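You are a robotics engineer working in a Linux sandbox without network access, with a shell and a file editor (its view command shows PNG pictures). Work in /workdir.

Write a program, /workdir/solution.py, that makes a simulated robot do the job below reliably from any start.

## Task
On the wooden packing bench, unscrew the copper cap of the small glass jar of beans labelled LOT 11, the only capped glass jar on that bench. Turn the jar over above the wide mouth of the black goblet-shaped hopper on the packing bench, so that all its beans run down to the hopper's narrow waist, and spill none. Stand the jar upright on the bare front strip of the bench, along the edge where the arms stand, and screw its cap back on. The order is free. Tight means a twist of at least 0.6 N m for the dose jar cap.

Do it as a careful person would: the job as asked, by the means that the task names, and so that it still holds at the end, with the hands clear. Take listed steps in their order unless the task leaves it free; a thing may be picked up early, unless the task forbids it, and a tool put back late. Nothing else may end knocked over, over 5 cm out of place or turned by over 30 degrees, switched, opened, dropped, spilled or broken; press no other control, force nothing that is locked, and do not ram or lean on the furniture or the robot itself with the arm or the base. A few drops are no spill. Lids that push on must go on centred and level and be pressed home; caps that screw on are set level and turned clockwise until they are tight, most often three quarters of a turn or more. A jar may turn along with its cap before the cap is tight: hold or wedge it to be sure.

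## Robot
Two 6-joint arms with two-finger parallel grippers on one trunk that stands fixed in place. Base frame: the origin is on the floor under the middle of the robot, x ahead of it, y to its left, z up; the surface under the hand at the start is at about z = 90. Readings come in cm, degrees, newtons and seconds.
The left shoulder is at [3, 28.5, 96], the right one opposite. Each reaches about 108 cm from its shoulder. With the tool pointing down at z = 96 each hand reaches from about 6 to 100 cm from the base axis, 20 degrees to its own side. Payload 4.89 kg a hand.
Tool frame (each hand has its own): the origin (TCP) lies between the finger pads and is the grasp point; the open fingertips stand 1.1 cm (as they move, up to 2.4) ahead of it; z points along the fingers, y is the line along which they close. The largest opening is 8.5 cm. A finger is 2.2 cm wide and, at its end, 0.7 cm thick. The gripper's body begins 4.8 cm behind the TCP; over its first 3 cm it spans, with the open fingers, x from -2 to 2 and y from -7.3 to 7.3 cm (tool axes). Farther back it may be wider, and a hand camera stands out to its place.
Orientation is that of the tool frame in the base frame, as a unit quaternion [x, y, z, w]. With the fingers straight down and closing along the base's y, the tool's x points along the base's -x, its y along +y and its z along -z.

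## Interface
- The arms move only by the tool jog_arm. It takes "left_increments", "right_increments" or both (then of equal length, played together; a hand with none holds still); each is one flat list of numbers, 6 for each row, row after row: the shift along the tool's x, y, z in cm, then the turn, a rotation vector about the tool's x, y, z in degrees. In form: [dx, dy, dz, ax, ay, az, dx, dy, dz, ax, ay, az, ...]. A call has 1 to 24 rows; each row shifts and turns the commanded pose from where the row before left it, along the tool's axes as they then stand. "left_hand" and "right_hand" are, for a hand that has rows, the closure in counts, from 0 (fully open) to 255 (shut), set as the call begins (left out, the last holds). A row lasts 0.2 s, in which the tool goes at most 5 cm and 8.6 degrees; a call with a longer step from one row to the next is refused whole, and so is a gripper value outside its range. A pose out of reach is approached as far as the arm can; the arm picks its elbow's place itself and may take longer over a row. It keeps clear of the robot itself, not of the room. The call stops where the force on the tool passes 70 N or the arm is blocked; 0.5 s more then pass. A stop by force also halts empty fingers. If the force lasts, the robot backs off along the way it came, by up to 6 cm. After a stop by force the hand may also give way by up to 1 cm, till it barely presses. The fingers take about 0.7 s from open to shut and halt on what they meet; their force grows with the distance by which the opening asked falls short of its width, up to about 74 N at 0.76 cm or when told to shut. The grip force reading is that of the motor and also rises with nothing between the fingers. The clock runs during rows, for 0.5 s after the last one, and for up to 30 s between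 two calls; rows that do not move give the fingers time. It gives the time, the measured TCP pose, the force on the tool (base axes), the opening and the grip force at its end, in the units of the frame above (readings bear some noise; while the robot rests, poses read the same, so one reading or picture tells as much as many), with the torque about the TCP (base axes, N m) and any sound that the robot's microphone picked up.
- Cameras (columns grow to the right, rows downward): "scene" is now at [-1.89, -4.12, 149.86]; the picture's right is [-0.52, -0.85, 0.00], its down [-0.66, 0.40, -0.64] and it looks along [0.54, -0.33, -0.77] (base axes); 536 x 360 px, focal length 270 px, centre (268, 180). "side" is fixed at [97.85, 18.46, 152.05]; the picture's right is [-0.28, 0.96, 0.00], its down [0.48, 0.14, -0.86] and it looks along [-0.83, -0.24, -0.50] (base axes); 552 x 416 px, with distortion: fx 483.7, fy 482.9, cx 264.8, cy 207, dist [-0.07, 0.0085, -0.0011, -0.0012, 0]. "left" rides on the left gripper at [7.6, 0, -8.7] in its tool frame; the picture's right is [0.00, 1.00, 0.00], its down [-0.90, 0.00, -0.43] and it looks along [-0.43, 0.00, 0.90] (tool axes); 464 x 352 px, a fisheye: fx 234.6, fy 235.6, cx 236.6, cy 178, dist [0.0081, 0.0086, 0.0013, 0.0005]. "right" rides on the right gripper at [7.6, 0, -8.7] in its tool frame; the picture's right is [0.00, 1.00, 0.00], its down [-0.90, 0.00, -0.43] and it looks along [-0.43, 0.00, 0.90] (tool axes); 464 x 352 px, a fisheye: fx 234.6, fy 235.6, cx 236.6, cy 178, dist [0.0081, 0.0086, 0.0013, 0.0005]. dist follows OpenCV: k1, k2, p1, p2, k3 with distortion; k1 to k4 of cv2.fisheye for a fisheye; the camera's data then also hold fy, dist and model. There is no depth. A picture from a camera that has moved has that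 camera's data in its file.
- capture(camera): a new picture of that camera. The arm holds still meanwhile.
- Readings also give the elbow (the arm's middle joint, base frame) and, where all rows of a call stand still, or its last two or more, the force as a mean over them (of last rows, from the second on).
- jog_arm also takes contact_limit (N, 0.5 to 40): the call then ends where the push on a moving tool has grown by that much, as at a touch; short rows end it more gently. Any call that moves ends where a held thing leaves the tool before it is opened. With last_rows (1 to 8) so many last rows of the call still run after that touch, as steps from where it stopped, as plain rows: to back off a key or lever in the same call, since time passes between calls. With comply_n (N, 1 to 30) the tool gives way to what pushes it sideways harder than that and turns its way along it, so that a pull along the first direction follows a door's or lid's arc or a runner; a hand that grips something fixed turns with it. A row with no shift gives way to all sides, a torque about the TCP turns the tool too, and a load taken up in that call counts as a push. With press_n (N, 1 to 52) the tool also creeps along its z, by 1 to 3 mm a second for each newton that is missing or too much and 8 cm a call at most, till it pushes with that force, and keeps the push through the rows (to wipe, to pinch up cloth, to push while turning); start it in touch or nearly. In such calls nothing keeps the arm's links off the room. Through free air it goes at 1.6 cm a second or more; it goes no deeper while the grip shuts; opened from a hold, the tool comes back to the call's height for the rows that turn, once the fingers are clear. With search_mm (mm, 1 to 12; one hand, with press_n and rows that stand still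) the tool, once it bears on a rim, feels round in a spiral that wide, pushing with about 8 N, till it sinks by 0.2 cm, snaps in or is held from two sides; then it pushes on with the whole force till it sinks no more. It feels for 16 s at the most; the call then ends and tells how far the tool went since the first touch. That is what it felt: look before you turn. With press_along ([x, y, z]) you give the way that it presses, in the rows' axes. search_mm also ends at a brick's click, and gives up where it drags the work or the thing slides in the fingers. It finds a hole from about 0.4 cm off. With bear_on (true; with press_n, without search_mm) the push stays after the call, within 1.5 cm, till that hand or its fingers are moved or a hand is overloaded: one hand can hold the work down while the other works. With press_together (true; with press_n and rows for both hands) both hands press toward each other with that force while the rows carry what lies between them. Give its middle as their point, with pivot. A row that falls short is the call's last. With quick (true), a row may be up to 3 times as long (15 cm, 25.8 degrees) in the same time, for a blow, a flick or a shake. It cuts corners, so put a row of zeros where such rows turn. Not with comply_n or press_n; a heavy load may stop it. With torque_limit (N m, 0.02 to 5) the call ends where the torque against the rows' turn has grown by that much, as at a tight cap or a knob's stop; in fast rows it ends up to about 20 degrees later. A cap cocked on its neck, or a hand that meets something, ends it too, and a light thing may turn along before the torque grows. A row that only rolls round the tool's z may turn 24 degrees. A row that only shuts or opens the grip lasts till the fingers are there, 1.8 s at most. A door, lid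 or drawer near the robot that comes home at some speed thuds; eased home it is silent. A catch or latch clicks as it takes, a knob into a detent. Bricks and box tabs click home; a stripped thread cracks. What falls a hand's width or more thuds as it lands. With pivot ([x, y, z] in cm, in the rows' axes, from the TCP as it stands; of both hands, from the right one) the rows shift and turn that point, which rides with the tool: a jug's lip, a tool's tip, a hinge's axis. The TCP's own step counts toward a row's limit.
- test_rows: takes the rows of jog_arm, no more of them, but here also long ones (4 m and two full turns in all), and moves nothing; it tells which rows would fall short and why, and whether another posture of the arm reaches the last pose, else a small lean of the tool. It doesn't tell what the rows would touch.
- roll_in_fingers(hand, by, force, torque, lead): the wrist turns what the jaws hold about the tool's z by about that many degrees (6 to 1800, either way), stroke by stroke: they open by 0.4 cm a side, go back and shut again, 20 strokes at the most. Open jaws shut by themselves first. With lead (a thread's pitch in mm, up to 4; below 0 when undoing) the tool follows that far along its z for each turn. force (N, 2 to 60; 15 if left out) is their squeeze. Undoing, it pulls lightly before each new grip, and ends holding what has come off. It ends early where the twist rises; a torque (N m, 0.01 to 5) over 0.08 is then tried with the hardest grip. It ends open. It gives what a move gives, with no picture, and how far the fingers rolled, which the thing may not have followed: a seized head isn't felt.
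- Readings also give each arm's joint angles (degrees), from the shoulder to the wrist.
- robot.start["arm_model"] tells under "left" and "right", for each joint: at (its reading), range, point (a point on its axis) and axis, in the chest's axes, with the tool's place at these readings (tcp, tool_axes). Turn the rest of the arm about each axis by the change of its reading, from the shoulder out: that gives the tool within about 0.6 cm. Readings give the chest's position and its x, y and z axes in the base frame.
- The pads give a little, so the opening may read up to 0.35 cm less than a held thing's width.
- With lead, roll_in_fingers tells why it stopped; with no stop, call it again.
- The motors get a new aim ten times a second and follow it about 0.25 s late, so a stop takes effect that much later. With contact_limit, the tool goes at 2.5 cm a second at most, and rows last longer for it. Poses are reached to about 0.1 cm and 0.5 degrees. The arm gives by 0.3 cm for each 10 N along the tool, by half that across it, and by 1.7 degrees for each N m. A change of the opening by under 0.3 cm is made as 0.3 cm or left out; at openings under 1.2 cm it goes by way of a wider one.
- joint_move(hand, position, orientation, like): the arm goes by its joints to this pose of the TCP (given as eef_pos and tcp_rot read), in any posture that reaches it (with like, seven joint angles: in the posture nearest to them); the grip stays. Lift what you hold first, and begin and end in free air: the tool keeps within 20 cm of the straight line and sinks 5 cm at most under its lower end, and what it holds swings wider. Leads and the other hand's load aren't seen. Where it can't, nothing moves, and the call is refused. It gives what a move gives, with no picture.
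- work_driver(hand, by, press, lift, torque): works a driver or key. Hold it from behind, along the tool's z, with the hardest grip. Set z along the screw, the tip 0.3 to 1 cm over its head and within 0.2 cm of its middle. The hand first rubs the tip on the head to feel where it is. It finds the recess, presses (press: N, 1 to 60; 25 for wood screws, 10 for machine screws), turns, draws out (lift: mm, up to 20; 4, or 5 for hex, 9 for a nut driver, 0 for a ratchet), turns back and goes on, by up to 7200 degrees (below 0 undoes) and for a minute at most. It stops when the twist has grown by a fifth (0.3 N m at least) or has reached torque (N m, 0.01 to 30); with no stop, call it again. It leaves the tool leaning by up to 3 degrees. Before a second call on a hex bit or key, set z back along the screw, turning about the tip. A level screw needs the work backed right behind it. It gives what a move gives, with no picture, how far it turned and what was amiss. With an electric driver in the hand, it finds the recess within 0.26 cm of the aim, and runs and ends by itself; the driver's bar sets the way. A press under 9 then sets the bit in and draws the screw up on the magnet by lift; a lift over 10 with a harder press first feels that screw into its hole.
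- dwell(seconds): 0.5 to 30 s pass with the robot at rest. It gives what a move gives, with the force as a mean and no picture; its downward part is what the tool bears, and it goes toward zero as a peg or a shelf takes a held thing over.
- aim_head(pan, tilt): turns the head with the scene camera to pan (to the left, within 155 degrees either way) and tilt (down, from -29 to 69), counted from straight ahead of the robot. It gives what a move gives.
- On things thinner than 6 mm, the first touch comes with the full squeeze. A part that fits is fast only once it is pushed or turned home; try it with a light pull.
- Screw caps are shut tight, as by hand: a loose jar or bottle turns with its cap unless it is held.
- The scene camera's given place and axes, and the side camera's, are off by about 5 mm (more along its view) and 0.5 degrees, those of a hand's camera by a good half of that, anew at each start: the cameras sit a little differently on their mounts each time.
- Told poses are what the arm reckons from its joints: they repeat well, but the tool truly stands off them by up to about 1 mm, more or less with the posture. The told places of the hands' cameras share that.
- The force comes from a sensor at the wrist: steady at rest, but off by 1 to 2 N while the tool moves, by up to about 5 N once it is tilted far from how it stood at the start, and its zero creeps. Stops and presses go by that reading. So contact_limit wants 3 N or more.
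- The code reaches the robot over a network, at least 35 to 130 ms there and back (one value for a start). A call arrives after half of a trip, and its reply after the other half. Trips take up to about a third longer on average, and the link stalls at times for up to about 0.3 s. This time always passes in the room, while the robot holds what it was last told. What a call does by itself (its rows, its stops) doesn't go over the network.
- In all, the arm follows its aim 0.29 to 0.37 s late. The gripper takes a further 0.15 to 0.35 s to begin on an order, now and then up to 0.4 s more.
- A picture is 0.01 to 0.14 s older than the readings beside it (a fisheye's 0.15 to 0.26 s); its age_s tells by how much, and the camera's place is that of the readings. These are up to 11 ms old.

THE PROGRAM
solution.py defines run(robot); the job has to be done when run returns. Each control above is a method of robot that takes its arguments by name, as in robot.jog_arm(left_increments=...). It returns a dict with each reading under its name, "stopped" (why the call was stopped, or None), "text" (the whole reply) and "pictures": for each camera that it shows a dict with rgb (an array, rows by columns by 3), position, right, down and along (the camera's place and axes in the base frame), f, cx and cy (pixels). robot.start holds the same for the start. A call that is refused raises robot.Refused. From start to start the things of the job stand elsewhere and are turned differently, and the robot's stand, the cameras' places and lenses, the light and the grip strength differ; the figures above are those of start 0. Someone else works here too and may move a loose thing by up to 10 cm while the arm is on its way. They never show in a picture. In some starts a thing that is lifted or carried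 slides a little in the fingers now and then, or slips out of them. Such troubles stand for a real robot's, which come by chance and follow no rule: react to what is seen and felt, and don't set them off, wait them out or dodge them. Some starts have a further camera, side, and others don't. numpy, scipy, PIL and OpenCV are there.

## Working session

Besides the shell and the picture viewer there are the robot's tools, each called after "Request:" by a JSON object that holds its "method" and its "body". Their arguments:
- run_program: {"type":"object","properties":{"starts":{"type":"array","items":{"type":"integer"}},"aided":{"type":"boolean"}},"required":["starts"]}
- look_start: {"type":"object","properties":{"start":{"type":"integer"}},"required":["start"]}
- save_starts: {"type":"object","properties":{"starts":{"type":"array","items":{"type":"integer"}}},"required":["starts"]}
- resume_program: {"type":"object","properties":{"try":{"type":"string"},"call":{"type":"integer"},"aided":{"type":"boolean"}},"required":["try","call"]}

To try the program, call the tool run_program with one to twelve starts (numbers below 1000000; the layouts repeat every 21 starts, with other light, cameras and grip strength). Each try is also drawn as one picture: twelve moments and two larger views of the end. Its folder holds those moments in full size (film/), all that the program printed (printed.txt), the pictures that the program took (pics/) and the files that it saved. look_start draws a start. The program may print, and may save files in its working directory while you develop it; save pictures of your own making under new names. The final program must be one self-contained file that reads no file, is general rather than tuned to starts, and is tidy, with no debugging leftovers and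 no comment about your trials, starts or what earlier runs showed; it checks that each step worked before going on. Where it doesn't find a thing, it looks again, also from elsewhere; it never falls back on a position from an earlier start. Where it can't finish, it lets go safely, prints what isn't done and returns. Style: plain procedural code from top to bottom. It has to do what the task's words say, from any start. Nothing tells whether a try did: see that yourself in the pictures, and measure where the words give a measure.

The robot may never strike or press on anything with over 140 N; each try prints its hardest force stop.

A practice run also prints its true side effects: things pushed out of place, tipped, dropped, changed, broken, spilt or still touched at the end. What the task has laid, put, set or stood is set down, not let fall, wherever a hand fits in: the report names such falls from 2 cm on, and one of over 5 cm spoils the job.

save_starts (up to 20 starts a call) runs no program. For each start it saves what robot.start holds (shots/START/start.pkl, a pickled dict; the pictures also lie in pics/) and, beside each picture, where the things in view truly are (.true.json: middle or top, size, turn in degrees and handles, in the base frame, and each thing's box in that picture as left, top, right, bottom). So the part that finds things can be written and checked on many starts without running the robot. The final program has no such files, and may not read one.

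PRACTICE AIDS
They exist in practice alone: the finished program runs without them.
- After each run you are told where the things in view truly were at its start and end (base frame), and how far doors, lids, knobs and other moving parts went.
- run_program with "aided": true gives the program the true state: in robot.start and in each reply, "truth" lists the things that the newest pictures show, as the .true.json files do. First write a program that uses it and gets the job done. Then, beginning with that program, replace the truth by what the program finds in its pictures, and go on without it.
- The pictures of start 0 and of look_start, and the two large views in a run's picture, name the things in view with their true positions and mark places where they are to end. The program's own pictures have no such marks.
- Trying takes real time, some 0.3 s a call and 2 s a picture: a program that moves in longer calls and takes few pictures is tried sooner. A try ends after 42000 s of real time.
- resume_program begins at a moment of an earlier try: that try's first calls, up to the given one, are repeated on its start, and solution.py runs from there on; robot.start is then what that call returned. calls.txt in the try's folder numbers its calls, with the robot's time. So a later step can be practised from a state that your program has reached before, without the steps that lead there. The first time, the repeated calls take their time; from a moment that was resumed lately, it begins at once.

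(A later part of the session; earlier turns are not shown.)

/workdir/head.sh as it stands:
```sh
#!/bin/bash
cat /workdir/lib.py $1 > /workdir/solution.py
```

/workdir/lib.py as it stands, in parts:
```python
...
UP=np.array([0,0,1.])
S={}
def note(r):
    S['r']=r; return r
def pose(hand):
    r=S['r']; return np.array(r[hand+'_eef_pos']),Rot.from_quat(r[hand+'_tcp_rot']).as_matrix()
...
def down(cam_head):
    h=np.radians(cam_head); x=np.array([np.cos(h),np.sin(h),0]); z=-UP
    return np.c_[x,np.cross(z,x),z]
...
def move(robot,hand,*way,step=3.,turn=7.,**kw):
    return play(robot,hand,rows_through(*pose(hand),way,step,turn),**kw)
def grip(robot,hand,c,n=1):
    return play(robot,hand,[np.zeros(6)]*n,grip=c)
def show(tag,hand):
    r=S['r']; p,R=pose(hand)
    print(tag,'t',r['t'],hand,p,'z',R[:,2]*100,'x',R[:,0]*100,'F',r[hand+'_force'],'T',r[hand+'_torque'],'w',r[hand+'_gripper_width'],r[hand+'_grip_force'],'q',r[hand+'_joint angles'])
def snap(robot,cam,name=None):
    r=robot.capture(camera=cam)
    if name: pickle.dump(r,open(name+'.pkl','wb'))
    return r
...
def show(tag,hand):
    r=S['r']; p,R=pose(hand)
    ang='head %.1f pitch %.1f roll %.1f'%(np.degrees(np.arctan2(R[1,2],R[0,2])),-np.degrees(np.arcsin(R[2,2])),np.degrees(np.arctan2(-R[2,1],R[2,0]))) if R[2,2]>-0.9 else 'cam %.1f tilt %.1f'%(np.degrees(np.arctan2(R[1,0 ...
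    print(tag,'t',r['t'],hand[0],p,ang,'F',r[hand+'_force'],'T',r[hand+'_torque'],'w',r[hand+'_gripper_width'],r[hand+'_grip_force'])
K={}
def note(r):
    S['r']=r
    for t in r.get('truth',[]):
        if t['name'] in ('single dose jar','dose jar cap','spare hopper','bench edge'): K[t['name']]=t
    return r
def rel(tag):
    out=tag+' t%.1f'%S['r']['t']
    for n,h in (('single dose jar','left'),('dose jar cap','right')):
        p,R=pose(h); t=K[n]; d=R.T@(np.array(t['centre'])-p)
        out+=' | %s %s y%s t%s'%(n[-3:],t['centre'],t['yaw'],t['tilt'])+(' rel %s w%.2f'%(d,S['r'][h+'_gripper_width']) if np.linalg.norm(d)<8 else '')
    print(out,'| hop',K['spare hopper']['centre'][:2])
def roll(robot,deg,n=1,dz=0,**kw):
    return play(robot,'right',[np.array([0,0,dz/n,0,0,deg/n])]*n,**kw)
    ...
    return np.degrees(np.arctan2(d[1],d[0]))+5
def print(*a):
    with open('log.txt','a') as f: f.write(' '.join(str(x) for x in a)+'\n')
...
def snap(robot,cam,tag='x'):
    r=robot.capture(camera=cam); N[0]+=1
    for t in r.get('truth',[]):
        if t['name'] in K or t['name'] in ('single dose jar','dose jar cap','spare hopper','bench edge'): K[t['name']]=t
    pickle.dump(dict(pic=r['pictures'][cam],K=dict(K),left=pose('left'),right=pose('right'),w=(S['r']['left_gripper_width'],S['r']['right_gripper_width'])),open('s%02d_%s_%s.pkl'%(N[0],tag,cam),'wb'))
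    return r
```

```bash
cd /workdir; for s in 12 13 14 17; do echo "== $s"; grep -E "^(grip|lift|carry|down|regrip|oncap|capoff|park|jarup|over|45|100|140|162|back|ret|low) " runs/009_start$s/log.txt | cut -d'|' -f1,2 | sed -E 's/jar \[[^]]*,([^],]*)\]/z\1/' | tr -s ' ' | head -$([ $s = 17 ] && echo 10 || echo 20) | paste - - ; done; grep -n "" runs/009_start17/calls.txt | sed -n 42,52p | cut -d: -f2 | tr '\n' ';'; P=runs/009_start17/pics; ls runs/009_start17/*.pkl | xargs -n1 basename | tr '\n' ' '
```

```text
== 12
grip t13.8 | z 93.8 y90.0 t0 rel [ 0.24 -0.02 -0.09] w5.38 	lift t14.9 | z 94.7 y90.0 t0 rel [ 0.15 -0.03 -0.01] w5.38 
carry t16.1 | z 94.8 y89.0 t0 rel [ 0.22 -0.01 -0.07] w5.38 	down t18.0 | z 93.8 y89.0 t0 rel [ 0.23 -0.02 -0.11] w5.38 
regrip t22.1 | z 93.8 y88.0 t0 rel [ 0.32 0. -0.15] w5.38 	oncap t34.0 | z 93.8 y89.0 t0 rel [ 0.32 -0.02 -0.14] w5.38 
capoff t61.7 | z 93.8 y89.0 t0 rel [ 0.33 0.03 -0.17] w5.38 	park t68.5 | z 93.8 y89.0 t0 rel [ 0.33 0.04 -0.16] w5.38 
jarup t71.2 | z 112.3 y89.0 t1 rel [ 0.28 0. -0.12] w5.38 	over t74.1 | z 112.3 y78.0 t0 rel [ 0.25 -0.05 -0.11] w5.38 
45 t76.5 | z 111.6 y105.0 t42 rel [ 0.19 0.08 -0.26] w5.31 	100 t81.8 | z 110.9 y148.0 t92 rel [ 0.23 0.07 -0.26] w5.31 
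140 t86.1 | z 111.6 y172.0 t125 rel [ 0.17 0.04 -0.25] w5.31 	162 t88.5 | z 115.3 y177.0 t156 rel [ 0.17 0.04 -0.26] w5.31 
back t93.6 | z 114.3 y85.0 t0 rel [ 0.24 -0.01 -0.28] w5.25 	ret t96.6 | z 113.3 y100.0 t0 rel [ 0.14 -0.02 -0.33] w5.15 
low t98.5 | z 95.4 y102.0 t1 rel [-0.13 0.02 -0.52] w5.09 	down t100.8 | z 93.8 y102.0 t1 rel [-0.17 0.01 -0.59] w5.09 
regrip t104.7 | z 93.8 y102.0 t0 rel [ 0.28 0.03 -0.56] w5.12 	
== 13
grip t14.9 | z 93.8 y90.0 t0 rel [ 0.44 0.05 -0.05] w5.31 	lift t16.0 | z 95.0 y90.0 t0 rel [ 0.42 0.05 -0.04] w5.31 
carry t17.3 | z 95.0 y86.0 t1 rel [ 0.42 0.09 -0.06] w5.31 	down t19.3 | z 93.8 y81.0 t1 rel [ 0.38 0.06 -0.19] w5.25 
regrip t23.5 | z 93.8 y81.0 t0 rel [ 0.39 0.03 -0.02] w5.25 	oncap t35.7 | z 93.8 y81.0 t0 rel [ 0.39 0.04 -0.03] w5.25 
capoff t65.8 | z 93.8 y80.0 t0 rel [ 0.41 0.04 -0.04] w5.25 	park t72.6 | z 93.8 y80.0 t0 rel [ 0.4 0.04 -0.04] w5.25 
jarup t75.4 | z 112.4 y80.0 t1 rel [ 0.36 0.1 -0.03] w5.25 	over t79.0 | z 112.2 y57.0 t0 rel [0.3 0.08 0.03] w5.25 
45 t81.4 | z 111.5 y84.0 t43 rel [ 0.31 0.05 -0.05] w5.25 	100 t86.8 | z 110.8 y145.0 t92 rel [ 0.31 0.02 -0.05] w5.25 
140 t91.1 | z 111.3 y179.0 t125 rel [ 0.4 -0.03 0. ] w5.25 	162 t93.4 | z 115.1 y-169.0 t155 rel [ 0.38 -0.05 0. ] w5.25 
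back t98.5 | z 114.3 y55.0 t1 rel [ 0.3 0.05 -0.11] w5.15 	ret t101.4 | z 113.5 y77.0 t0 rel [ 0.32 0.01 -0.04] w5.15 
low t103.3 | z 95.4 y75.0 t2 rel [-0.1 -0.02 -0.39] w5.12 	down t105.6 | z 93.8 y75.0 t2 rel [-0.18 -0.02 -0.32] w5.12 
regrip t110.1 | z 93.8 y74.0 t0 rel [ 0.32 0.02 -0.43] w5.12 	
== 14
grip t16.0 | z 93.8 y89.0 t0 rel [ 0.48 0.2 -0.2 ] w5.24 	lift t17.1 | z 95.1 y89.0 t0 rel [ 0.47 0.11 -0.16] w5.24 
carry t18.9 | z 95.1 y80.0 t0 rel [ 0.45 0.12 -0.14] w5.24 	down t21.1 | z 93.8 y80.0 t0 rel [ 0.46 0.12 -0.16] w5.24 
regrip t25.6 | z 93.8 y79.0 t0 rel [ 0.46 0.2 -0.01] w5.24 	oncap t38.3 | z 93.8 y79.0 t0 rel [0.44 0.19 0.02] w5.21 
capoff t70.3 | z 93.8 y79.0 t0 rel [ 0.44 0.16 -0. ] w5.21 	park t77.3 | z 93.8 y79.0 t0 rel [0.44 0.15 0.01] w5.21 
jarup t80.1 | z 112.4 y75.0 t0 rel [ 0.36 0.11 -0.04] w5.13 	over t84.2 | z 112.2 y51.0 t0 rel [ 0.29 0.21 -0.12] w5.13 
45 t86.7 | z 111.5 y78.0 t43 rel [ 0.11 0.13 -0.08] w5.13 	100 t92.2 | z 110.8 y144.0 t92 rel [ 0.14 -0.06 -0.1 ] w5.13 
140 t96.5 | z 111.3 y-178.0 t125 rel [ 0.24 -0.13 -0.06] w5.13 	162 t99.1 | z 115.2 y-166.0 t155 rel [ 0.25 -0.14 -0.06] w5.13 
back t104.3 | z 114.3 y52.0 t0 rel [ 0.25 0.23 -0.06] w5.13 	ret t107.7 | z 113.3 y75.0 t0 rel [ 0.36 0.18 -0.07] w5.13 
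low t109.7 | z 95.7 y75.0 t0 rel [ 0.27 0.16 -0.1 ] w5.13 	down t112.6 | z 93.8 y75.0 t0 rel [ 0.39 0.21 -0.09] w5.13 
regrip t117.1 | z 93.8 y75.0 t0 rel [ 0.39 0.2 -0.08] w5.13 	
== 17
grip t14.7 | z 93.8 y90.0 t0 rel [ 0.39 0.04 -0.13] w5.34 	lift t15.8 | z 95.0 y90.0 t0 rel [ 0.37 0.03 -0.1 ] w5.34 
carry t17.4 | z 95.0 y90.0 t1 rel [ 0.39 0.01 -0.1 ] w5.34 	down t19.4 | z 93.8 y90.0 t1 rel [ 0.38 -0.03 -0.09] w5.34 
regrip t23.9 | z 93.8 y91.0 t0 rel [ 0.38 0.09 -0.01] w5.34 	oncap t38.1 | z 93.8 y91.0 t0 rel [ 0.38 0.1 -0.02] w5.34 
capoff t67.6 | z 93.8 y91.0 t0 rel [0.41 0.04 0.06] w5.34 	park t74.5 | z 93.8 y91.0 t0 rel [ 0.38 0.1 -0.01] w5.34 
jarup t77.0 | z 93.7 y101.0 t0 	over t79.6 | z 93.7 y101.0 t0 
42 67.8 s capture;43 69.5 s jog_arm;44 69.6 s capture;45 74.5 s jog_arm;46 74.6 s capture;47 77.0 s jog_arm;48 77.1 s capture;49 79.6 s jog_arm;50 82.1 s jog_arm;51 82.2 s capture;52 87.3 s jog_arm;s01_survey_right.pkl s02_survey_left.pkl s03_flip_left.pkl s04_pre_left.pkl s05_at_left.pkl s06_held_left.pkl s07_above_right.pkl s08_above_right.pkl s09_capoff_right.pkl s10_capoff_left.pkl s11_open_left.pkl s12_park_right.pkl s13_jarup_left.pkl s14_roll45_left.pkl s15_inv_left.pkl s16_low_left.pkl s17_empty_left.pkl s18_capback_right.pkl s19_capnear_left.pkl s20_capnear_right.pkl s21_capon_left.pkl s22_end_left.pkl 
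```

```bash
cd /workdir; python3 -c "
import pickle
for n in ('s12_park_right','s13_jarup_left'):
    d=pickle.load(open('runs/009_start17/%s.pkl'%n,'rb')); print(d['left'][0],d['w'])
"; python3 - <<'E'
s=open('/workdir/lib.py').read()
s=s.replace("def print(*a):","def print_(*a):")
open('/workdir/libp.py','w').write(s)
E
cat > e7.py <<'E'
def run(robot):
    note(robot.start); snap(robot,'left')
    p,R=pose('left')
    for k in range(1,10):
        move(robot,'left',(p+UP*2*k,R),step=2); rel('up%d'%k); show('','left')
        if S['r']['left_gripper_width']<4: break
E
cat lib.py e7.py > solution.py
```

```text
[43.47  9.54 93.43] (5.34, 6.16)
[ 43.46   9.46 107.48] (0.0, 6.16)
```

Request:
{"method": "resume_program", "body": {"try": "009_start17", "call": 46, "aided": true}}

```text
start 17: the program ran to its end; ended at 79 s after 6 calls; force stops 0; side effects: dose jar/cap is still touched; picture: runs/010_start17/film.png
truly, at the start (base frame, cm): single dose jar middle [48.0, 5.0, 93.7], turned 90.0 degrees; spare hopper middle [44.5, -9.5, 97.5], turned -53.0 degrees; bench edge top [42.5, 0.0, 90.0], turned -90.0 degrees; dose jar cap middle [48.0, 5.0, 97.1], turned 90.0 degrees; dosing cup middle [66.0, 10.0, 93.3], turned -90.0 degrees
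truly, at the end (base frame, cm): single dose jar middle [43.4, 9.6, 93.7], turned 100.0 degrees; spare hopper middle [44.5, -9.5, 97.5], turned -53.0 degrees; bench edge top [42.5, 0.0, 90.0], turned -90.0 degrees; dose jar cap middle [42.0, -52.0, 115.0], turned 46.0 degrees; dosing cup middle [66.0, 10.0, 93.3], turned -90.0 degrees; probe thermometer middle [59.9, 29.3, 90.9], turned -100.0 degrees; index card middle [63.0, -14.0, 90.1], turned -87.0 degrees; passed stamp middle [60.0, -37.5, 93.5], turned -90.0 degrees; caddy tin middle [74.0, -2.0, 96.0], turned -90.0 degrees; roasted bean jar middle [76.0, 20.0, 95.0], turned -90.0 degrees; decaf stamp middle [60.0, -30.0, 93.5], turned -90.0 degrees; cup of grounds middle [72.0, 33.0, 93.3], turned -90.0 degrees; sample pouch middle [67.0, -68.0, 90.6]; ink pad middle [72.0, -42.0, 90.8], turned -90.0 degrees; index card middle [74.0, -14.0, 90.1], turned -84.0 degrees
```

```bash
cd /workdir; cat > last.sh <<'E'
#!/bin/bash
cat $(ls -d /workdir/runs/* | tail -1)/log.txt | cut -c1-${1:-260}
E
./last.sh | cut -d'|' -f1,2
```

```text
up1 t75.6 | jar [43.5, 9.4, 95.7] y91.0 t0 rel [0.31 0.08 0.02] w5.34 
 t 75.6 l [43.46  9.53 95.41] head -36.1 pitch 17.2 roll -0.4 F [1.8, -0.3, -0.6] T [0.01, 0.09, -0.11] w 5.34 79.2
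up2 t76.7 | jar [43.5, 9.4, 97.7] y91.0 t0 rel [0.31 0.11 0.01] w5.34 
 t 76.7 l [43.48  9.55 97.41] head -36.1 pitch 17.2 roll -0.4 F [1.6, 0.1, -1.6] T [-0.09, -0.01, -0.14] w 5.34 79.4
up3 t77.8 | jar [43.4, 9.6, 99.7] y95.0 t0 rel [ 0.29 -0.03 -0.15] w5.30 
 t 77.8 l [43.43  9.54 99.38] head -36.1 pitch 17.2 roll -0.4 F [1.7, -0.4, -1.3] T [-0.04, 0.02, -0.08] w 5.3 77.1
up4 t78.9 | jar [43.0, 8.7, 94.3] y101.0 t13 rel [-6.85  0.9   2.16] w4.64 
 t 78.9 l [ 43.5    9.43 101.48] head -35.9 pitch 17.3 roll 0.1 F [2.1, 0.0, -0.3] T [-0.05, 0.05, -0.18] w 4.64 2.1
STOP stopped in row 1 (left hand): the held thing left the tool; the commanded pose is now the measured one
up5 t79.4 | jar [43.4, 9.6, 93.7] y100.0 t0 rel [-7.55 -0.08  2.18] w2.89 
 t 79.4 l [ 43.48   9.43 101.56] head -36.1 pitch 17.3 roll 0.1 F [1.8, 0.1, 0.1] T [-0.04, 0.07, -0.17] w 2.89 2.1
```

```bash
cd /workdir; cat > vis.py <<'E'
import pickle,glob,sys,numpy as np,cv2
def load(tag,runs='runs/00[89]*'):
    fs=sorted(glob.glob(f'/workdir/{runs}/s*_{tag}.pkl'),key=lambda f:(f.split('/')[-2][:3],int(f.split('start')[1].split('/')[0]),f))
    return [(f.split('/')[-2].replace('_start','/'),pickle.load(open(f,'rb'))) for f in fs]
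def sheet(items,cols,out='/workdir/v/a.png',sc=1,crop=None):
    ims=[]
    for n,im in items:
        if im.ndim==2: im=np.dstack([im]*3)
        im=np.ascontiguousarray(np.clip(im,0,255).astype('uint8')[:,:,::-1])
        if crop: im=im[crop[1]:crop[3],crop[0]:crop[2]]
        im=cv2.resize(im,None,fx=sc,fy=sc,interpolation=cv2.INTER_CUBIC if sc>1 else cv2.INTER_AREA)
        cv2.putText(im,str(n),(3,12),0,0.45,(0,255,255),1); ims.append(im)
    while len(ims)%cols: ims.append(ims[0]*0)
    cv2.imwrite(out,np.vstack([np.hstack(ims[i:i+cols]) for i in range(0,len(ims),cols)]))
E
python3 -c "
from vis import *
D=load('empty_left'); sheet([(n,d['pic']['rgb']) for n,d in D[:22:3]],4,sc=2,crop=(140,110,340,330))
"; for f in runs/00[89]*/log.txt; do grep -E "^(start|grip)" $f | cut -d'|' -f2 | cut -c6-17 | tr '\n' ' '; done; python3 -c "
import pickle,glob
print([round(pickle.load(open(f,'rb'))['pictures']['left']['f']) for f in sorted(glob.glob('shots/*/start.pkl'))])"
```

```text
[43.0, 10.0, [43.0, 10.0, [48.0, 10.0, [48.0, 9.9,  [48.0, 5.0,  [48.0, 5.0,  [48.0, 10.0, [48.0, 10.0, [43.0, 10.0, [43.0, 10.0, [48.0, 15.0, [48.0, 15.0, [53.0, 10.0, [53.0, 10.1, [53.0, 10.0, [53.0, 10.0, [48.0, 15.0, [47.9, 14.8, [48.0, 10.0, [48.0, 10.0, [43.0, 5.0,  [43.0, 5.0,  [53.0, 10.0, [53.0, 9.9,  [53.0, 15.0, [52.9, 14.8, [48.0, 10.0, [48.0, 10.0, [53.0, 5.0,  [53.0, 5.0,  [48.0, 5.0,  [48.0, 5.0,  [53.0, 5.0,  [53.0, 5.0,  [53.0, 15.0, [53.0, 15.0, [48.0, 10.0, [48.0, 10.0, [48.0, 10.0, [48.1, 10.1, [53.0, 10.0, [53.0, 10.0, [48.0, 15.0, [47.9, 14.9, [235, 235, 235, 235, 235, 235, 235, 235, 235, 235, 235, 235, 235, 235, 235, 235, 235, 235, 235, 235, 235, 235, 235, 235, 235, 235, 235, 235, 235, 235, 235, 235, 235, 235, 235, 235, 235, 235, 235]
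```

View /workdir/v/a.png

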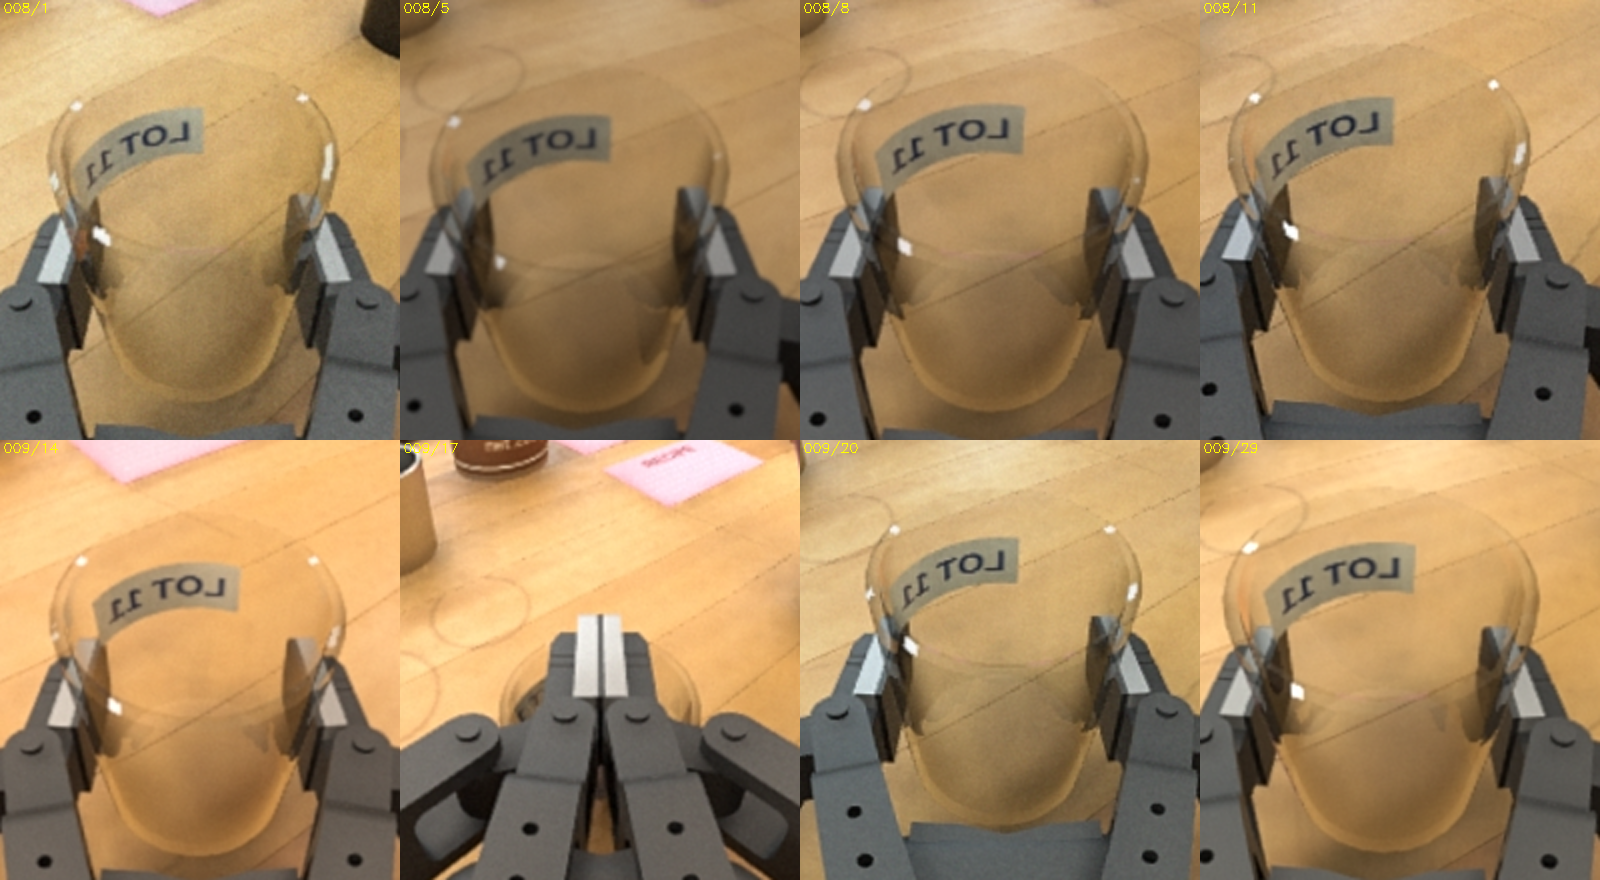

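```bash
cd /workdir; tail -22 runs/007_start0/calls.txt | tr '\n' ';'; cat > e8.py <<'E'
def run(robot):
    note(robot.start); snap(robot,'left')
    p,R=pose('right'); rel('begin')
    for d in (0.1,0.2,0.3,0.4,0.6,0):
        q=p+np.array([0.8,-0.6,0])*d
        move(robot,'right',(np.r_[q[:2],100.3],R))
        r=move(robot,'right',(np.r_[q[:2],97.5],R),step=0.15,contact_limit=5); show('off %.1f'%d,'right'); rel('')
        if d: move(robot,'right',(np.r_[q[:2],100.3],R))
    grip(robot,'right',35); rel('let go'); grip(robot,'right',255); rel('again')
    for s in range(3):
        r=roll(robot,85,8,dz=0.4*85/360,torque_limit=0.25); show('turn','right'); rel('')
        grip(robot,'right',35); p,R=pose('right'); move(robot,'right',(p,down(10))); grip(robot,'right',255)
    for k in range(22):
        r=roll(robot,3.5,2); print(k,'cam %.1f'%np.degrees(np.arctan2(*pose('right')[1][1::-1,0])),r['right_torque'][2],r['left_torque'][2],K['dose jar cap']['yaw'],K['single dose jar']['yaw'],[l for l in r['text'].split('\n') if 'sound' in l or 'hear' in l])
E
cat lib.py e8.py > solution.py
```

```text
49 97.9 s jog_arm;50 99.2 s jog_arm;51 100.2 s jog_arm;52 102.5 s jog_arm;53 102.5 s capture;54 106.7 s jog_arm;55 108.4 s jog_arm;56 112.2 s jog_arm;57 113.3 s jog_arm;58 117.2 s jog_arm;59 118.8 s jog_arm;60 120.4 s jog_arm;61 122.6 s jog_arm;62 126.5 s jog_arm;63 128.1 s jog_arm;64 129.7 s jog_arm;65 132.1 s jog_arm;66 135.4 s jog_arm;67 136.8 s jog_arm;68 139.1 s jog_arm;69 140.7 s jog_arm;70 142.1 s jog_arm;
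```

Request:
{"method": "resume_program", "body": {"try": "007_start0", "call": 55, "aided": true}}

```text
start 0: the program ran to its end; ended at 194 s after 54 calls; force stops 0; side effects: dose jar is still touched; dose jar/cap is still touched; picture: runs/011_start0/film.png
truly, at the start (base frame, cm): single dose jar middle [48.0, 10.0, 93.7], turned 90.0 degrees; spare hopper middle [46.5, -5.5, 97.5], turned 139.0 degrees; bench edge top [42.5, 5.0, 90.0], turned -90.0 degrees; dose jar cap middle [48.0, 10.0, 97.1], turned 90.0 degrees; dosing cup middle [66.0, 15.0, 93.3], turned -90.0 degrees; decaf stamp middle [60.0, -25.0, 93.5], turned -90.0 degrees; probe thermometer middle [59.9, 34.3, 90.9], turned -100.0 degrees; index card middle [63.0, -9.0, 90.1], turned -87.0 degrees
truly, at the end (base frame, cm): single dose jar middle [43.7, 13.3, 93.8], turned 84.0 degrees; spare hopper middle [46.5, -5.5, 97.5], turned 139.0 degrees; bench edge top [42.5, 5.0, 90.0], turned -90.0 degrees; dose jar cap middle [43.7, 13.3, 97.2], turned 141.0 degrees; dosing cup middle [66.0, 15.0, 93.3], turned -90.0 degrees; index card middle [63.0, -9.0, 90.1], turned -87.0 degrees; probe thermometer middle [59.9, 34.3, 90.9], turned -100.0 degrees; caddy tin middle [74.0, 3.0, 96.0], turned -90.0 degrees; roasted bean jar middle [76.0, 25.0, 95.0], turned -90.0 degrees; cup of grounds middle [72.0, 38.0, 93.3], turned -90.0 degrees; index card middle [74.0, -9.0, 90.1], turned -84.0 degrees; decaf stamp middle [60.0, -25.0, 93.5], turned -90.0 degrees; coffee pillow bag middle [50.3, 18.4, 51.1]
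```

```bash
cd /workdir; ./last.sh | grep -v "^STOP.*as was asked" | sed -E 's/\| hop.*//; s/\| jar (\[[^]]*\])[^|]*/\1/' | cut -c1-150
```

```text
begin t108.4 [43.6, 13.4, 93.8]| cap [43.6, 13.4, 99.9] y114.0 t0 rel [-0.05  0.06  1.23] w6.21 
off 0.1 t 113.0 r [43.73 13.45 98.69] cam 15.7 tilt 0.4 F [0.5, -0.6, 0.9] T [0.17, 0.1, 0.03] w 6.21 72.2
 t113.0 [43.6, 13.4, 93.8]| cap [43.6, 13.4, 97.4] y114.0 t0 rel [-0.13  0.02  1.29] w6.21 
off 0.2 t 117.8 r [43.82 13.42 98.78] cam 15.7 tilt 0.5 F [-1.4, 1.2, -3.6] T [0.14, 0.04, 0.03] w 6.21 72.2
 t117.8 [43.7, 13.3, 93.8]| cap [43.7, 13.3, 97.5] y114.0 t0 rel [-0.14  0.09  1.28] w6.21 
off 0.3 t 123.2 r [43.86 13.36 98.71] cam 15.7 tilt 0.7 F [-0.1, -0.5, 1.6] T [0.11, 0.07, 0.03] w 6.21 72.3
 t123.2 [43.7, 13.3, 93.8]| cap [43.8, 13.3, 97.4] y114.0 t0 rel [-0.06  0.05  1.31] w6.21 
off 0.4 t 128.4 r [43.9  13.3  98.69] cam 15.7 tilt 0.4 F [0.4, 0.6, 0.5] T [0.01, 0.16, 0.03] w 6.21 72.6
 t128.4 [43.8, 13.3, 93.8]| cap [43.8, 13.2, 97.4] y113.0 t0 rel [-0.12  0.08  1.29] w6.21 
off 0.6 t 132.7 r [44.13 13.11 99.49] cam 15.7 tilt 0.1 F [0.2, -0.1, 0.6] T [0.06, 0.06, 0.0] w 6.21 72.8
 t132.7 [43.8, 13.3, 93.8]| cap [44.0, 13.1, 98.2] y113.0 t0 rel [-0.13 -0.03  1.29] w6.21 
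off 0.0 t 136.9 r [43.64 13.54 99.46] cam 15.7 tilt 0.4 F [0.7, -0.6, 1.1] T [0.12, 0.05, 0.03] w 6.21 73.0
 t136.9 [43.8, 13.3, 93.8]| cap [43.6, 13.5, 98.2] y113.0 t0 rel [-0.04  0.03  1.26] w6.21 
let go t138.3 [43.8, 13.3, 93.8]| cap [43.5, 13.4, 97.7] y114.0 t10 rel [-0.16  0.1   1.76] w7.36 
again t140.5 [43.8, 13.3, 93.8]| cap [43.6, 13.5, 97.7] y111.0 t9 rel [-0.04  0.02  1.78] w6.24 
turn t 142.9 r [43.62 13.51 99.48] cam -69.3 tilt 0.4 F [0.5, -0.2, 2.6] T [0.06, 0.09, 0.03] w 6.24 72.2
 t142.9 [43.8, 13.3, 93.8]| cap [43.6, 13.4, 97.7] y26.0 t10 rel [0.11 0.05 1.78] w6.24 
turn t 152.0 r [43.69 13.48 99.43] cam -74.6 tilt 0.5 F [3.0, -2.2, 2.9] T [-0.07, 0.09, 0.09] w 6.24 68.6
 t152.0 [43.7, 13.3, 93.8]| cap [43.7, 13.3, 97.3] y-57.0 t0 rel [0.17 0.02 2.13] w6.24 
turn t 161.3 r [43.69 13.49 99.36] cam -74.9 tilt 0.5 F [3.6, -1.4, 2.8] T [0.11, 0.11, 0.02] w 6.24 71.2
 t161.3 [43.7, 13.3, 93.8]| cap [43.7, 13.3, 97.2] y-142.0 t0 rel [0.18 0.03 2.16] w6.24 
0 cam 6.9 0.07 -0.29 -145.0 85.0 []
1 cam 3.3 0.06 -0.34 -149.0 85.0 []
2 cam -0.2 0.04 -0.35 -152.0 85.0 []
3 cam -3.7 0.07 -0.35 -156.0 85.0 []
4 cam -7.5 0.05 -0.37 -159.0 85.0 []
5 cam -10.7 0.06 -0.35 -163.0 85.0 []
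6 cam -14.1 0.08 -0.34 -166.0 85.0 []
7 cam -17.7 0.08 -0.36 -170.0 85.0 []
8 cam -21.4 0.09 -0.39 -173.0 85.0 []
9 cam -24.7 0.05 -0.37 -177.0 85.0 []
10 cam -28.4 0.04 -0.27 180.0 85.0 []
11 cam -31.7 0.08 -0.3 176.0 85.0 []
12 cam -35.3 0.05 -0.28 173.0 85.0 []
13 cam -39.0 0.09 -0.26 169.0 85.0 []
14 cam -42.2 0.07 -0.27 166.0 85.0 []
15 cam -45.9 0.08 -0.29 162.0 85.0 []
16 cam -49.6 0.05 -0.22 158.0 85.0 []
17 cam -52.8 0.08 -0.24 155.0 85.0 []
18 cam -56.5 0.06 -0.25 151.0 85.0 []
19 cam -59.9 0.07 -0.26 148.0 85.0 []
20 cam -63.5 0.07 -0.27 144.0 85.0 []
21 cam -66.5 0.16 -0.3 141.0 84.0 []
```

```bash
cd /workdir; tail -1 runs/011_start0/calls.txt; cat > e9.py <<'E'
def run(robot):
    note(robot.start); snap(robot,'left')
    grip(robot,'right',35); p,R=pose('right'); move(robot,'right',(np.r_[K['dose jar cap']['centre'][:2],98.4],down(10))); grip(robot,'right',255)
    for k in range(24):
        r=roll(robot,3,2); print(k,'cam %.1f'%np.degrees(np.arctan2(*pose('right')[1][1::-1,0])),r['right_torque'][2],r['left_torque'][2],K['dose jar cap']['yaw'],K['single dose jar']['yaw'],r['right_gripper_width'],r['left_gripper_width'],[l for l in r['text'].split('\n') if not l.startswith(('left','right','chest','head','t:'))])
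E
cat lib.py e9.py > solution.py
```

```text
109 194.2 s jog_arm
```

Request:
{"method": "resume_program", "body": {"try": "011_start0", "call": 109, "aided": true}}

```text
start 0: the program ran to its end; ended at 230 s after 28 calls; force stops 0; side effects: dose jar is still touched; dose jar/cap is still touched; picture: runs/012_start0/film.png
truly, at the start (base frame, cm): single dose jar middle [48.0, 10.0, 93.7], turned 90.0 degrees; spare hopper middle [46.5, -5.5, 97.5], turned 139.0 degrees; bench edge top [42.5, 5.0, 90.0], turned -90.0 degrees; dose jar cap middle [48.0, 10.0, 97.1], turned 90.0 degrees; dosing cup middle [66.0, 15.0, 93.3], turned -90.0 degrees; decaf stamp middle [60.0, -25.0, 93.5], turned -90.0 degrees; probe thermometer middle [59.9, 34.3, 90.9], turned -100.0 degrees; index card middle [63.0, -9.0, 90.1], turned -87.0 degrees
truly, at the end (base frame, cm): single dose jar middle [43.6, 13.4, 93.8], turned 41.0 degrees; spare hopper middle [46.5, -5.5, 97.5], turned 139.0 degrees; bench edge top [42.5, 5.0, 90.0], turned -90.0 degrees; dose jar cap middle [43.7, 13.4, 97.1], turned 72.0 degrees; dosing cup middle [66.0, 15.0, 93.3], turned -90.0 degrees; index card middle [63.0, -9.0, 90.1], turned -87.0 degrees; probe thermometer middle [59.9, 34.3, 90.9], turned -100.0 degrees; caddy tin middle [74.0, 3.0, 96.0], turned -90.0 degrees; roasted bean jar middle [76.0, 25.0, 95.0], turned -90.0 degrees; cup of grounds middle [72.0, 38.0, 93.3], turned -90.0 degrees; index card middle [74.0, -9.0, 90.1], turned -84.0 degrees; decaf stamp middle [60.0, -25.0, 93.5], turned -90.0 degrees; coffee pillow bag middle [50.3, 18.4, 51.1]
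```

```bash
cd /workdir; ./last.sh
```

```text
0 cam 7.5 0.28 -0.53 139.0 84.0 6.21 5.28 []
1 cam 4.7 0.38 -0.64 136.0 84.0 6.21 5.28 []
2 cam 1.8 0.52 -0.77 133.0 84.0 6.21 5.28 []
3 cam -0.6 0.61 -0.85 131.0 84.0 6.21 5.28 []
4 cam -3.6 0.63 -0.9 128.0 83.0 6.21 5.28 []
5 cam -7.5 0.28 -0.46 124.0 79.0 6.21 5.2 []
6 cam -10.0 0.56 -0.83 121.0 76.0 6.21 5.12 []
7 cam -12.5 0.81 -1.09 119.0 76.0 6.21 5.12 []
8 cam -15.4 0.94 -1.16 116.0 76.0 6.21 5.12 []
9 cam -18.1 1.03 -1.3 113.0 76.0 6.21 5.12 []
10 cam -21.1 1.14 -1.34 110.0 75.0 6.21 5.12 []
11 cam -24.0 1.14 -1.4 107.0 75.0 6.21 5.12 []
12 cam -26.5 1.35 -1.66 105.0 75.0 6.21 5.12 []
13 cam -28.6 1.9 -2.18 103.0 73.0 6.21 5.12 []
14 cam -30.5 2.48 -2.74 101.0 71.0 6.21 5.12 []
15 cam -32.9 2.86 -3.03 100.0 70.0 6.16 5.12 []
16 cam -36.6 2.27 -2.47 96.0 66.0 6.16 5.25 []
17 cam -40.3 2.03 -2.21 93.0 63.0 6.16 5.28 []
18 cam -43.7 1.73 -1.98 89.0 59.0 6.16 5.31 []
19 cam -47.2 1.48 -1.73 86.0 56.0 6.16 5.36 []
20 cam -50.8 1.22 -1.46 82.0 52.0 6.16 5.36 []
21 cam -54.3 0.92 -1.17 79.0 48.0 6.16 5.31 []
22 cam -57.6 0.61 -0.87 75.0 45.0 6.16 5.25 []
23 cam -61.2 0.41 -0.61 72.0 41.0 6.16 5.15 []
```

```bash
cd /workdir; cat > see0.py <<'E'
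import numpy as np, cv2
def project(pic, points):
    d = np.asarray(points, float) - pic["position"]
    x, y, z = d @ pic["right"], d @ pic["down"], d @ pic["along"]
    if pic.get("model") == "fisheye":
        r = np.hypot(x, y) + 1e-9
        a = np.arctan2(r, z)
        scale = a * np.polyval([*pic["dist"][::-1], 1.0], a * a) / r
    else:
        scale = 1.0 / np.maximum(z, 1e-3)
    return np.stack([pic["cx"] + pic["f"] * scale * x, pic["cy"] + pic.get("fy", pic["f"]) * scale * y], -1)
E
python3 -c "
from vis import *
from see0 import *
it=[]
for tag in ('survey_left','pre_left','above_right'):
  D=load(tag)
  for n,d in (D[::2] if tag!='above_right' else D[::4]):
    c=np.array(d['K']['dose jar cap']['centre']); u=project(d['pic'],c); s={'survey_left':40,'pre_left':70,'above_right':75}[tag]
    if tag=='pre_left': u[1]+=30
    im=cv2.getRectSubPix(d['pic']['rgb'],(2*s,2*s),tuple(u)); it.append((n,cv2.resize(im,(150,150),interpolation=cv2.INTER_CUBIC)))
sheet(it,11)
"
```

```text
(no output)
```

View /workdir/v/a.png

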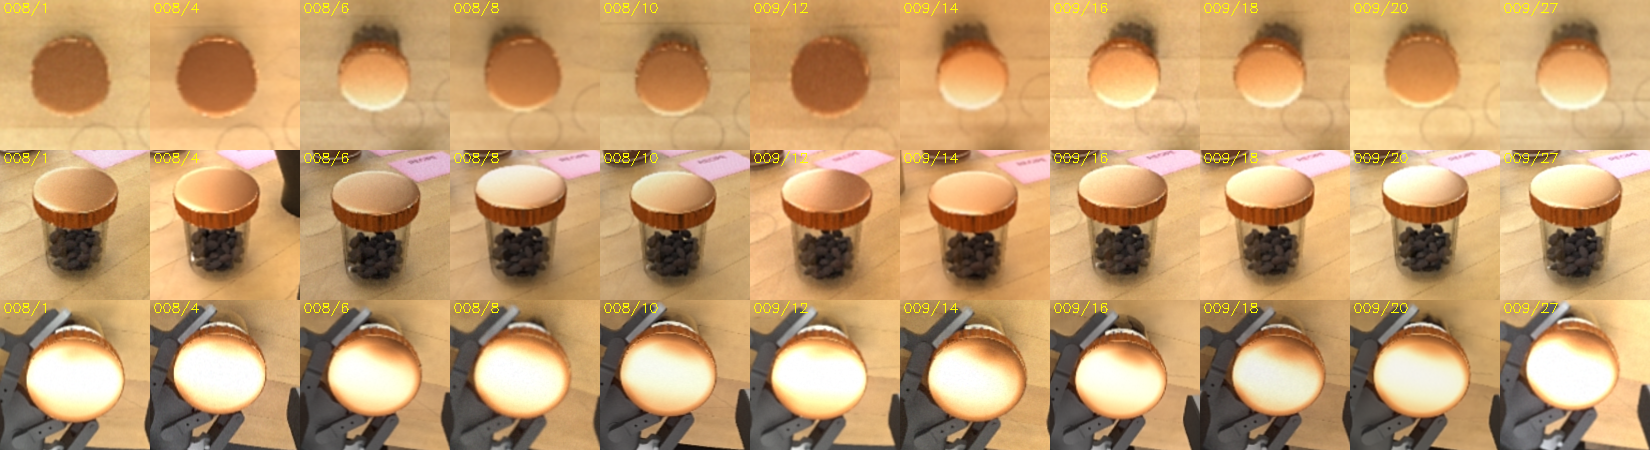

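```bash
cd /workdir; cat > see.py <<'E'
import numpy as np, cv2
from see0 import project
UP=np.array([0,0,1.]); BENCH=90.
ANGLES = np.linspace(0, 2 * np.pi, 60, endpoint=False)
RING = np.c_[np.cos(ANGLES), np.sin(ANGLES), 0 * ANGLES]
CAP_RINGS=[(3.02,0.67,"all"),(3.1,-0.7,"near")]
def sample(image, uv):
    flat = uv.reshape(-1, 2).astype(np.float32)
    pad = -len(flat) % 512
    grid = np.pad(flat, ((0, pad), (0, 0))).reshape(-1, 512, 2)
    out = cv2.remap(image, grid, None, cv2.INTER_LINEAR, borderMode=cv2.BORDER_REPLICATE)
    return out.reshape(len(flat) + pad, -1)[:len(flat)].reshape(*uv.shape[:-1], -1)
def in_view(pic, uv, between=False):
    rows, cols = pic["rgb"].shape[:2]
    u, v = uv[..., 0], uv[..., 1]
    seen = (u > 2) & (u < cols - 3) & (v > 2) & (v < rows - 3)
    if pic.get("model") == "fisheye":
        seen &= np.hypot(u - pic["cx"], v - pic["cy"]) < 255
        seen &= (v < 205) | ((np.abs(u - pic["cx"]) < 70) & (v < 312))
    return seen
def tones(pic, blur):
    """Brightness, redness and yellowness, as logarithms."""
    log = np.log(cv2.GaussianBlur(pic["rgb"].astype(np.float32), (0, 0), blur) + 20)
    r, g, b = cv2.split(log)
    return cv2.merge([(r + g + b) / 3, 2.5 * (r - g), 1.2 * (g - b)])
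def slopes(pic, blur):
    image = tones(pic, blur) * blur
    return cv2.Sobel(image, -1, 1, 0, scale=0.125), cv2.Sobel(image, -1, 0, 1, scale=0.125)
def outline_score(pic, slope, centres, rings, knee=0.03):
    total, count = 0.0, 0.0
    for radius, height, part in rings:
        points = centres[:, None] + radius * RING + height * UP
        uv = project(pic, points)
        run = np.roll(uv, 1, 1) - np.roll(uv, -1, 1)
        run /= np.linalg.norm(run, axis=-1, keepdims=True) + 1e-9
        du, dv = sample(slope[0], uv), sample(slope[1], uv)
        across = np.linalg.norm(du * run[..., 1:] - dv * run[..., :1], axis=-1)
        along = np.linalg.norm(du * run[..., :1] + dv * run[..., 1:], axis=-1)
        edge = np.maximum(across - along, 0)
        near = ((pic["position"] - points) * RING).sum(-1) > 0
        used = {"all": near | True, "near": near, "far": ~near}[part]
        total = total + (edge / (edge + knee) * used * in_view(pic,uv)).sum(1)
        count = count + used.sum(1)
    return total / np.maximum(count, 1)
def grid_about(centre, reach, step):
    axes = [np.arange(-round(r / step), round(r / step) + 1) * step for r in reach]
    return centre + np.stack(np.meshgrid(*axes, indexing="ij"), -1).reshape(-1, 3)
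def fit_outline(pics, guess, reach, rings, step=0.2):
    reach=np.array(reach,float)
    for blur,step in ((2.0,step),(1.2,step/2.5),(1.0,step/6)):
        places = grid_about(guess, reach, step)
        score = np.mean([outline_score(p, slopes(p, blur), places, rings) for p in pics],0)
        guess = places[score.argmax()]
        reach=np.minimum(reach,1.6*step)
    return guess, score.max()
def wood_tone(pic, tone):
    uv=project(pic,grid_about(np.array([48,0,BENCH]),(10,50,0),2))
    return np.median(sample(tone,uv)[in_view(pic,uv)],0)
def copper_share(pic, tone, centres):
    red = cv2.dilate(tone[...,1], np.ones((3,3))) - wood_tone(pic,tone)[1]
    uv=project(pic,centres[:,None]+2.9*RING+0.3*UP)
    return np.clip((sample(red,uv)[...,0]-0.05)/0.2,0,1).mean(1)
E
cat > t1.py <<'E'
from vis import *
from see import *
import time
np.set_printoptions(precision=2,suppress=True)
items=[(n,d['pic'],np.array(d['K']['dose jar cap']['centre'])) for n,d in load('survey_left')]
for s in range(0,40,2):
    import json
    d=pickle.load(open(f'shots/{s}/start.pkl','rb')); c=[t for t in json.load(open(f'shots/{s}/pics/000_left.true.json'))['things'] if t['name']=='dose jar cap']
    if c: items.append((s,d['pictures']['left'],np.array(c[0]['centre'])))
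for n,pic,c in items:
    t=time.time()
    G=grid_about(np.array([50,10,97.1]),(24,36,0),0.4)
    cs=copper_share(pic,tones(pic,1),G); G=G[cs>0.25]; cs=cs[cs>0.25]
    s=outline_score(pic,slopes(pic,1.5),G,CAP_RINGS)
    tot=s*np.minimum(cs+0.3,1)
    i=tot.argmax(); far=np.linalg.norm(G-c,axis=1)>2.5; j=np.where(far,tot,0).argmax()
    print(n,G[i]-c,'%.2f %.2f | %.2f %.2f'%(s[i],cs[i],s[j],cs[j]),G[j][:2],'%.1fs'%(time.time()-t))
E
python3 t1.py | paste - -
```

```text
008/1 [-0.2 -0.4  0. ] 0.83 1.00 | 0.60 0.98 [62.8  3.6] 0.3s	008/2 [-0.4  0.4  0. ] 0.81 1.00 | 0.62 0.92 [67.2  4.4] 0.2s
008/4 [-0.2 -0.8  0. ] 0.84 1.00 | 0.61 0.97 [63.2  3.6] 0.2s	008/5 [-0.8 -0.6  0. ] 0.79 1.00 | 0.56 0.91 [66.4  7.6] 0.2s
008/6 [18.2 -6.   0. ] 0.63 0.84 | 0.63 0.84 [71.2  4. ] 0.1s	008/7 [-1.4  0.   0. ] 0.65 0.72 | 0.62 0.91 [71.2  4. ] 0.1s
008/8 [-0.4 -0.2  0. ] 0.82 1.00 | 0.62 0.95 [66.8  8. ] 0.2s	008/9 [-0.8 -0.4  0. ] 0.81 1.00 | 0.64 0.97 [67.2  3.6] 0.2s
008/10 [0. 0. 0.] 0.79 0.99 | 0.66 0.96 [67.2  4. ] 0.1s	008/11 [-0.8 -0.6  0. ] 0.80 1.00 | 0.65 0.98 [66.8 -0.8] 0.1s
009/12 [-0.2  0.6  0. ] 0.82 1.00 | 0.60 0.84 [62.4  0.4] 0.1s	009/13 [18.2 -5.6  0. ] 0.64 0.92 | 0.64 0.92 [71.2  4.4] 0.1s
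009/14 [18.2 -6.6  0. ] 0.60 0.91 | 0.60 0.91 [71.2  8.4] 0.1s	009/15 [-0.4  0.   0. ] 0.79 1.00 | 0.63 0.94 [67.6  3.6] 0.2s
009/16 [18.2 -5.   0. ] 0.65 0.94 | 0.65 0.94 [71.2  0. ] 0.1s	009/17 [-0.8  0.2  0. ] 0.81 1.00 | 0.68 0.98 [66.8  0. ] 0.2s
009/18 [18.2 -5.4  0. ] 0.65 0.91 | 0.65 0.91 [71.2 -0.4] 0.1s	009/19 [18.2 -7.   0. ] 0.63 0.92 | 0.63 0.92 [71.2  8. ] 0.2s
009/20 [-0.8 -0.4  0. ] 0.81 1.00 | 0.68 0.99 [66.4  4. ] 0.2s	009/24 [-0.8 -0.4  0. ] 0.80 1.00 | 0.63 0.91 [66.4  3.6] 0.1s
009/27 [-1.  0.  0.] 0.63 0.70 | 0.62 0.84 [71.2  3.6] 0.1s	009/29 [-0.8 -0.2  0. ] 0.81 1.00 | 0.64 0.97 [66.8  8. ] 0.2s
0 [0.  0.4 0. ] 0.80 1.00 | 0.46 0.61 [58.  35.2] 0.1s	2 [-0.4  0.4  0. ] 0.80 1.00 | 0.64 0.95 [67.2  5.2] 0.2s
4 [-0.2 -0.4  0. ] 0.83 1.00 | 0.49 0.60 [53.6 35.2] 0.1s	6 [-0.2  0.4  0. ] 0.77 1.00 | 0.50 0.67 [71.6  6.4] 0.1s
8 [-0.8 -0.2  0. ] 0.73 0.90 | 0.63 0.97 [66.8  9.6] 0.2s	10 [-0.4  0.   0. ] 0.78 1.00 | 0.67 0.95 [67.2  4.8] 0.2s
12 [-0.2  0.6  0. ] 0.81 1.00 | 0.62 0.96 [62.4  0.8] 0.1s	14 [18.2 -4.6  0. ] 0.62 0.87 | 0.62 0.87 [71.2 10.4] 0.1s
16 [-1.8  0.6  0. ] 0.66 0.82 | 0.62 0.94 [71.2  0.8] 0.1s	18 [17.8 -5.   0. ] 0.66 0.87 | 0.66 0.87 [70.8  0. ] 0.1s
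20 [-0.4  0.4  0. ] 0.79 1.00 | 0.46 0.64 [57.2 35.6] 0.1s	22 [-0.6  0.4  0. ] 0.82 1.00 | 0.61 0.99 [62.8  5.2] 0.2s
24 [-0.8  0.   0. ] 0.80 1.00 | 0.46 0.64 [57.2 35.2] 0.1s	26 [-1.2  0.2  0. ] 0.76 1.00 | 0.63 1.00 [66.8  9.6] 0.2s
28 [-1.  0.  0.] 0.74 1.00 | 0.51 0.65 [50.8 11.6] 0.1s	30 [-1.2  0.4  0. ] 0.77 0.96 | 0.65 0.97 [66.   5.2] 0.2s
32 [-0.8  0.2  0. ] 0.76 1.00 | 0.66 0.98 [66.8  0. ] 0.2s	34 [-1.   0.4  0. ] 0.78 1.00 | 0.51 0.93 [71.2  6. ] 0.1s
36 [-1.2  0.4  0. ] 0.80 1.00 | 0.63 0.87 [66.4  4.8] 0.1s	38 [0.  0.2 0. ] 0.79 1.00 | 0.52 0.62 [57.6 31.6] 0.1s
```

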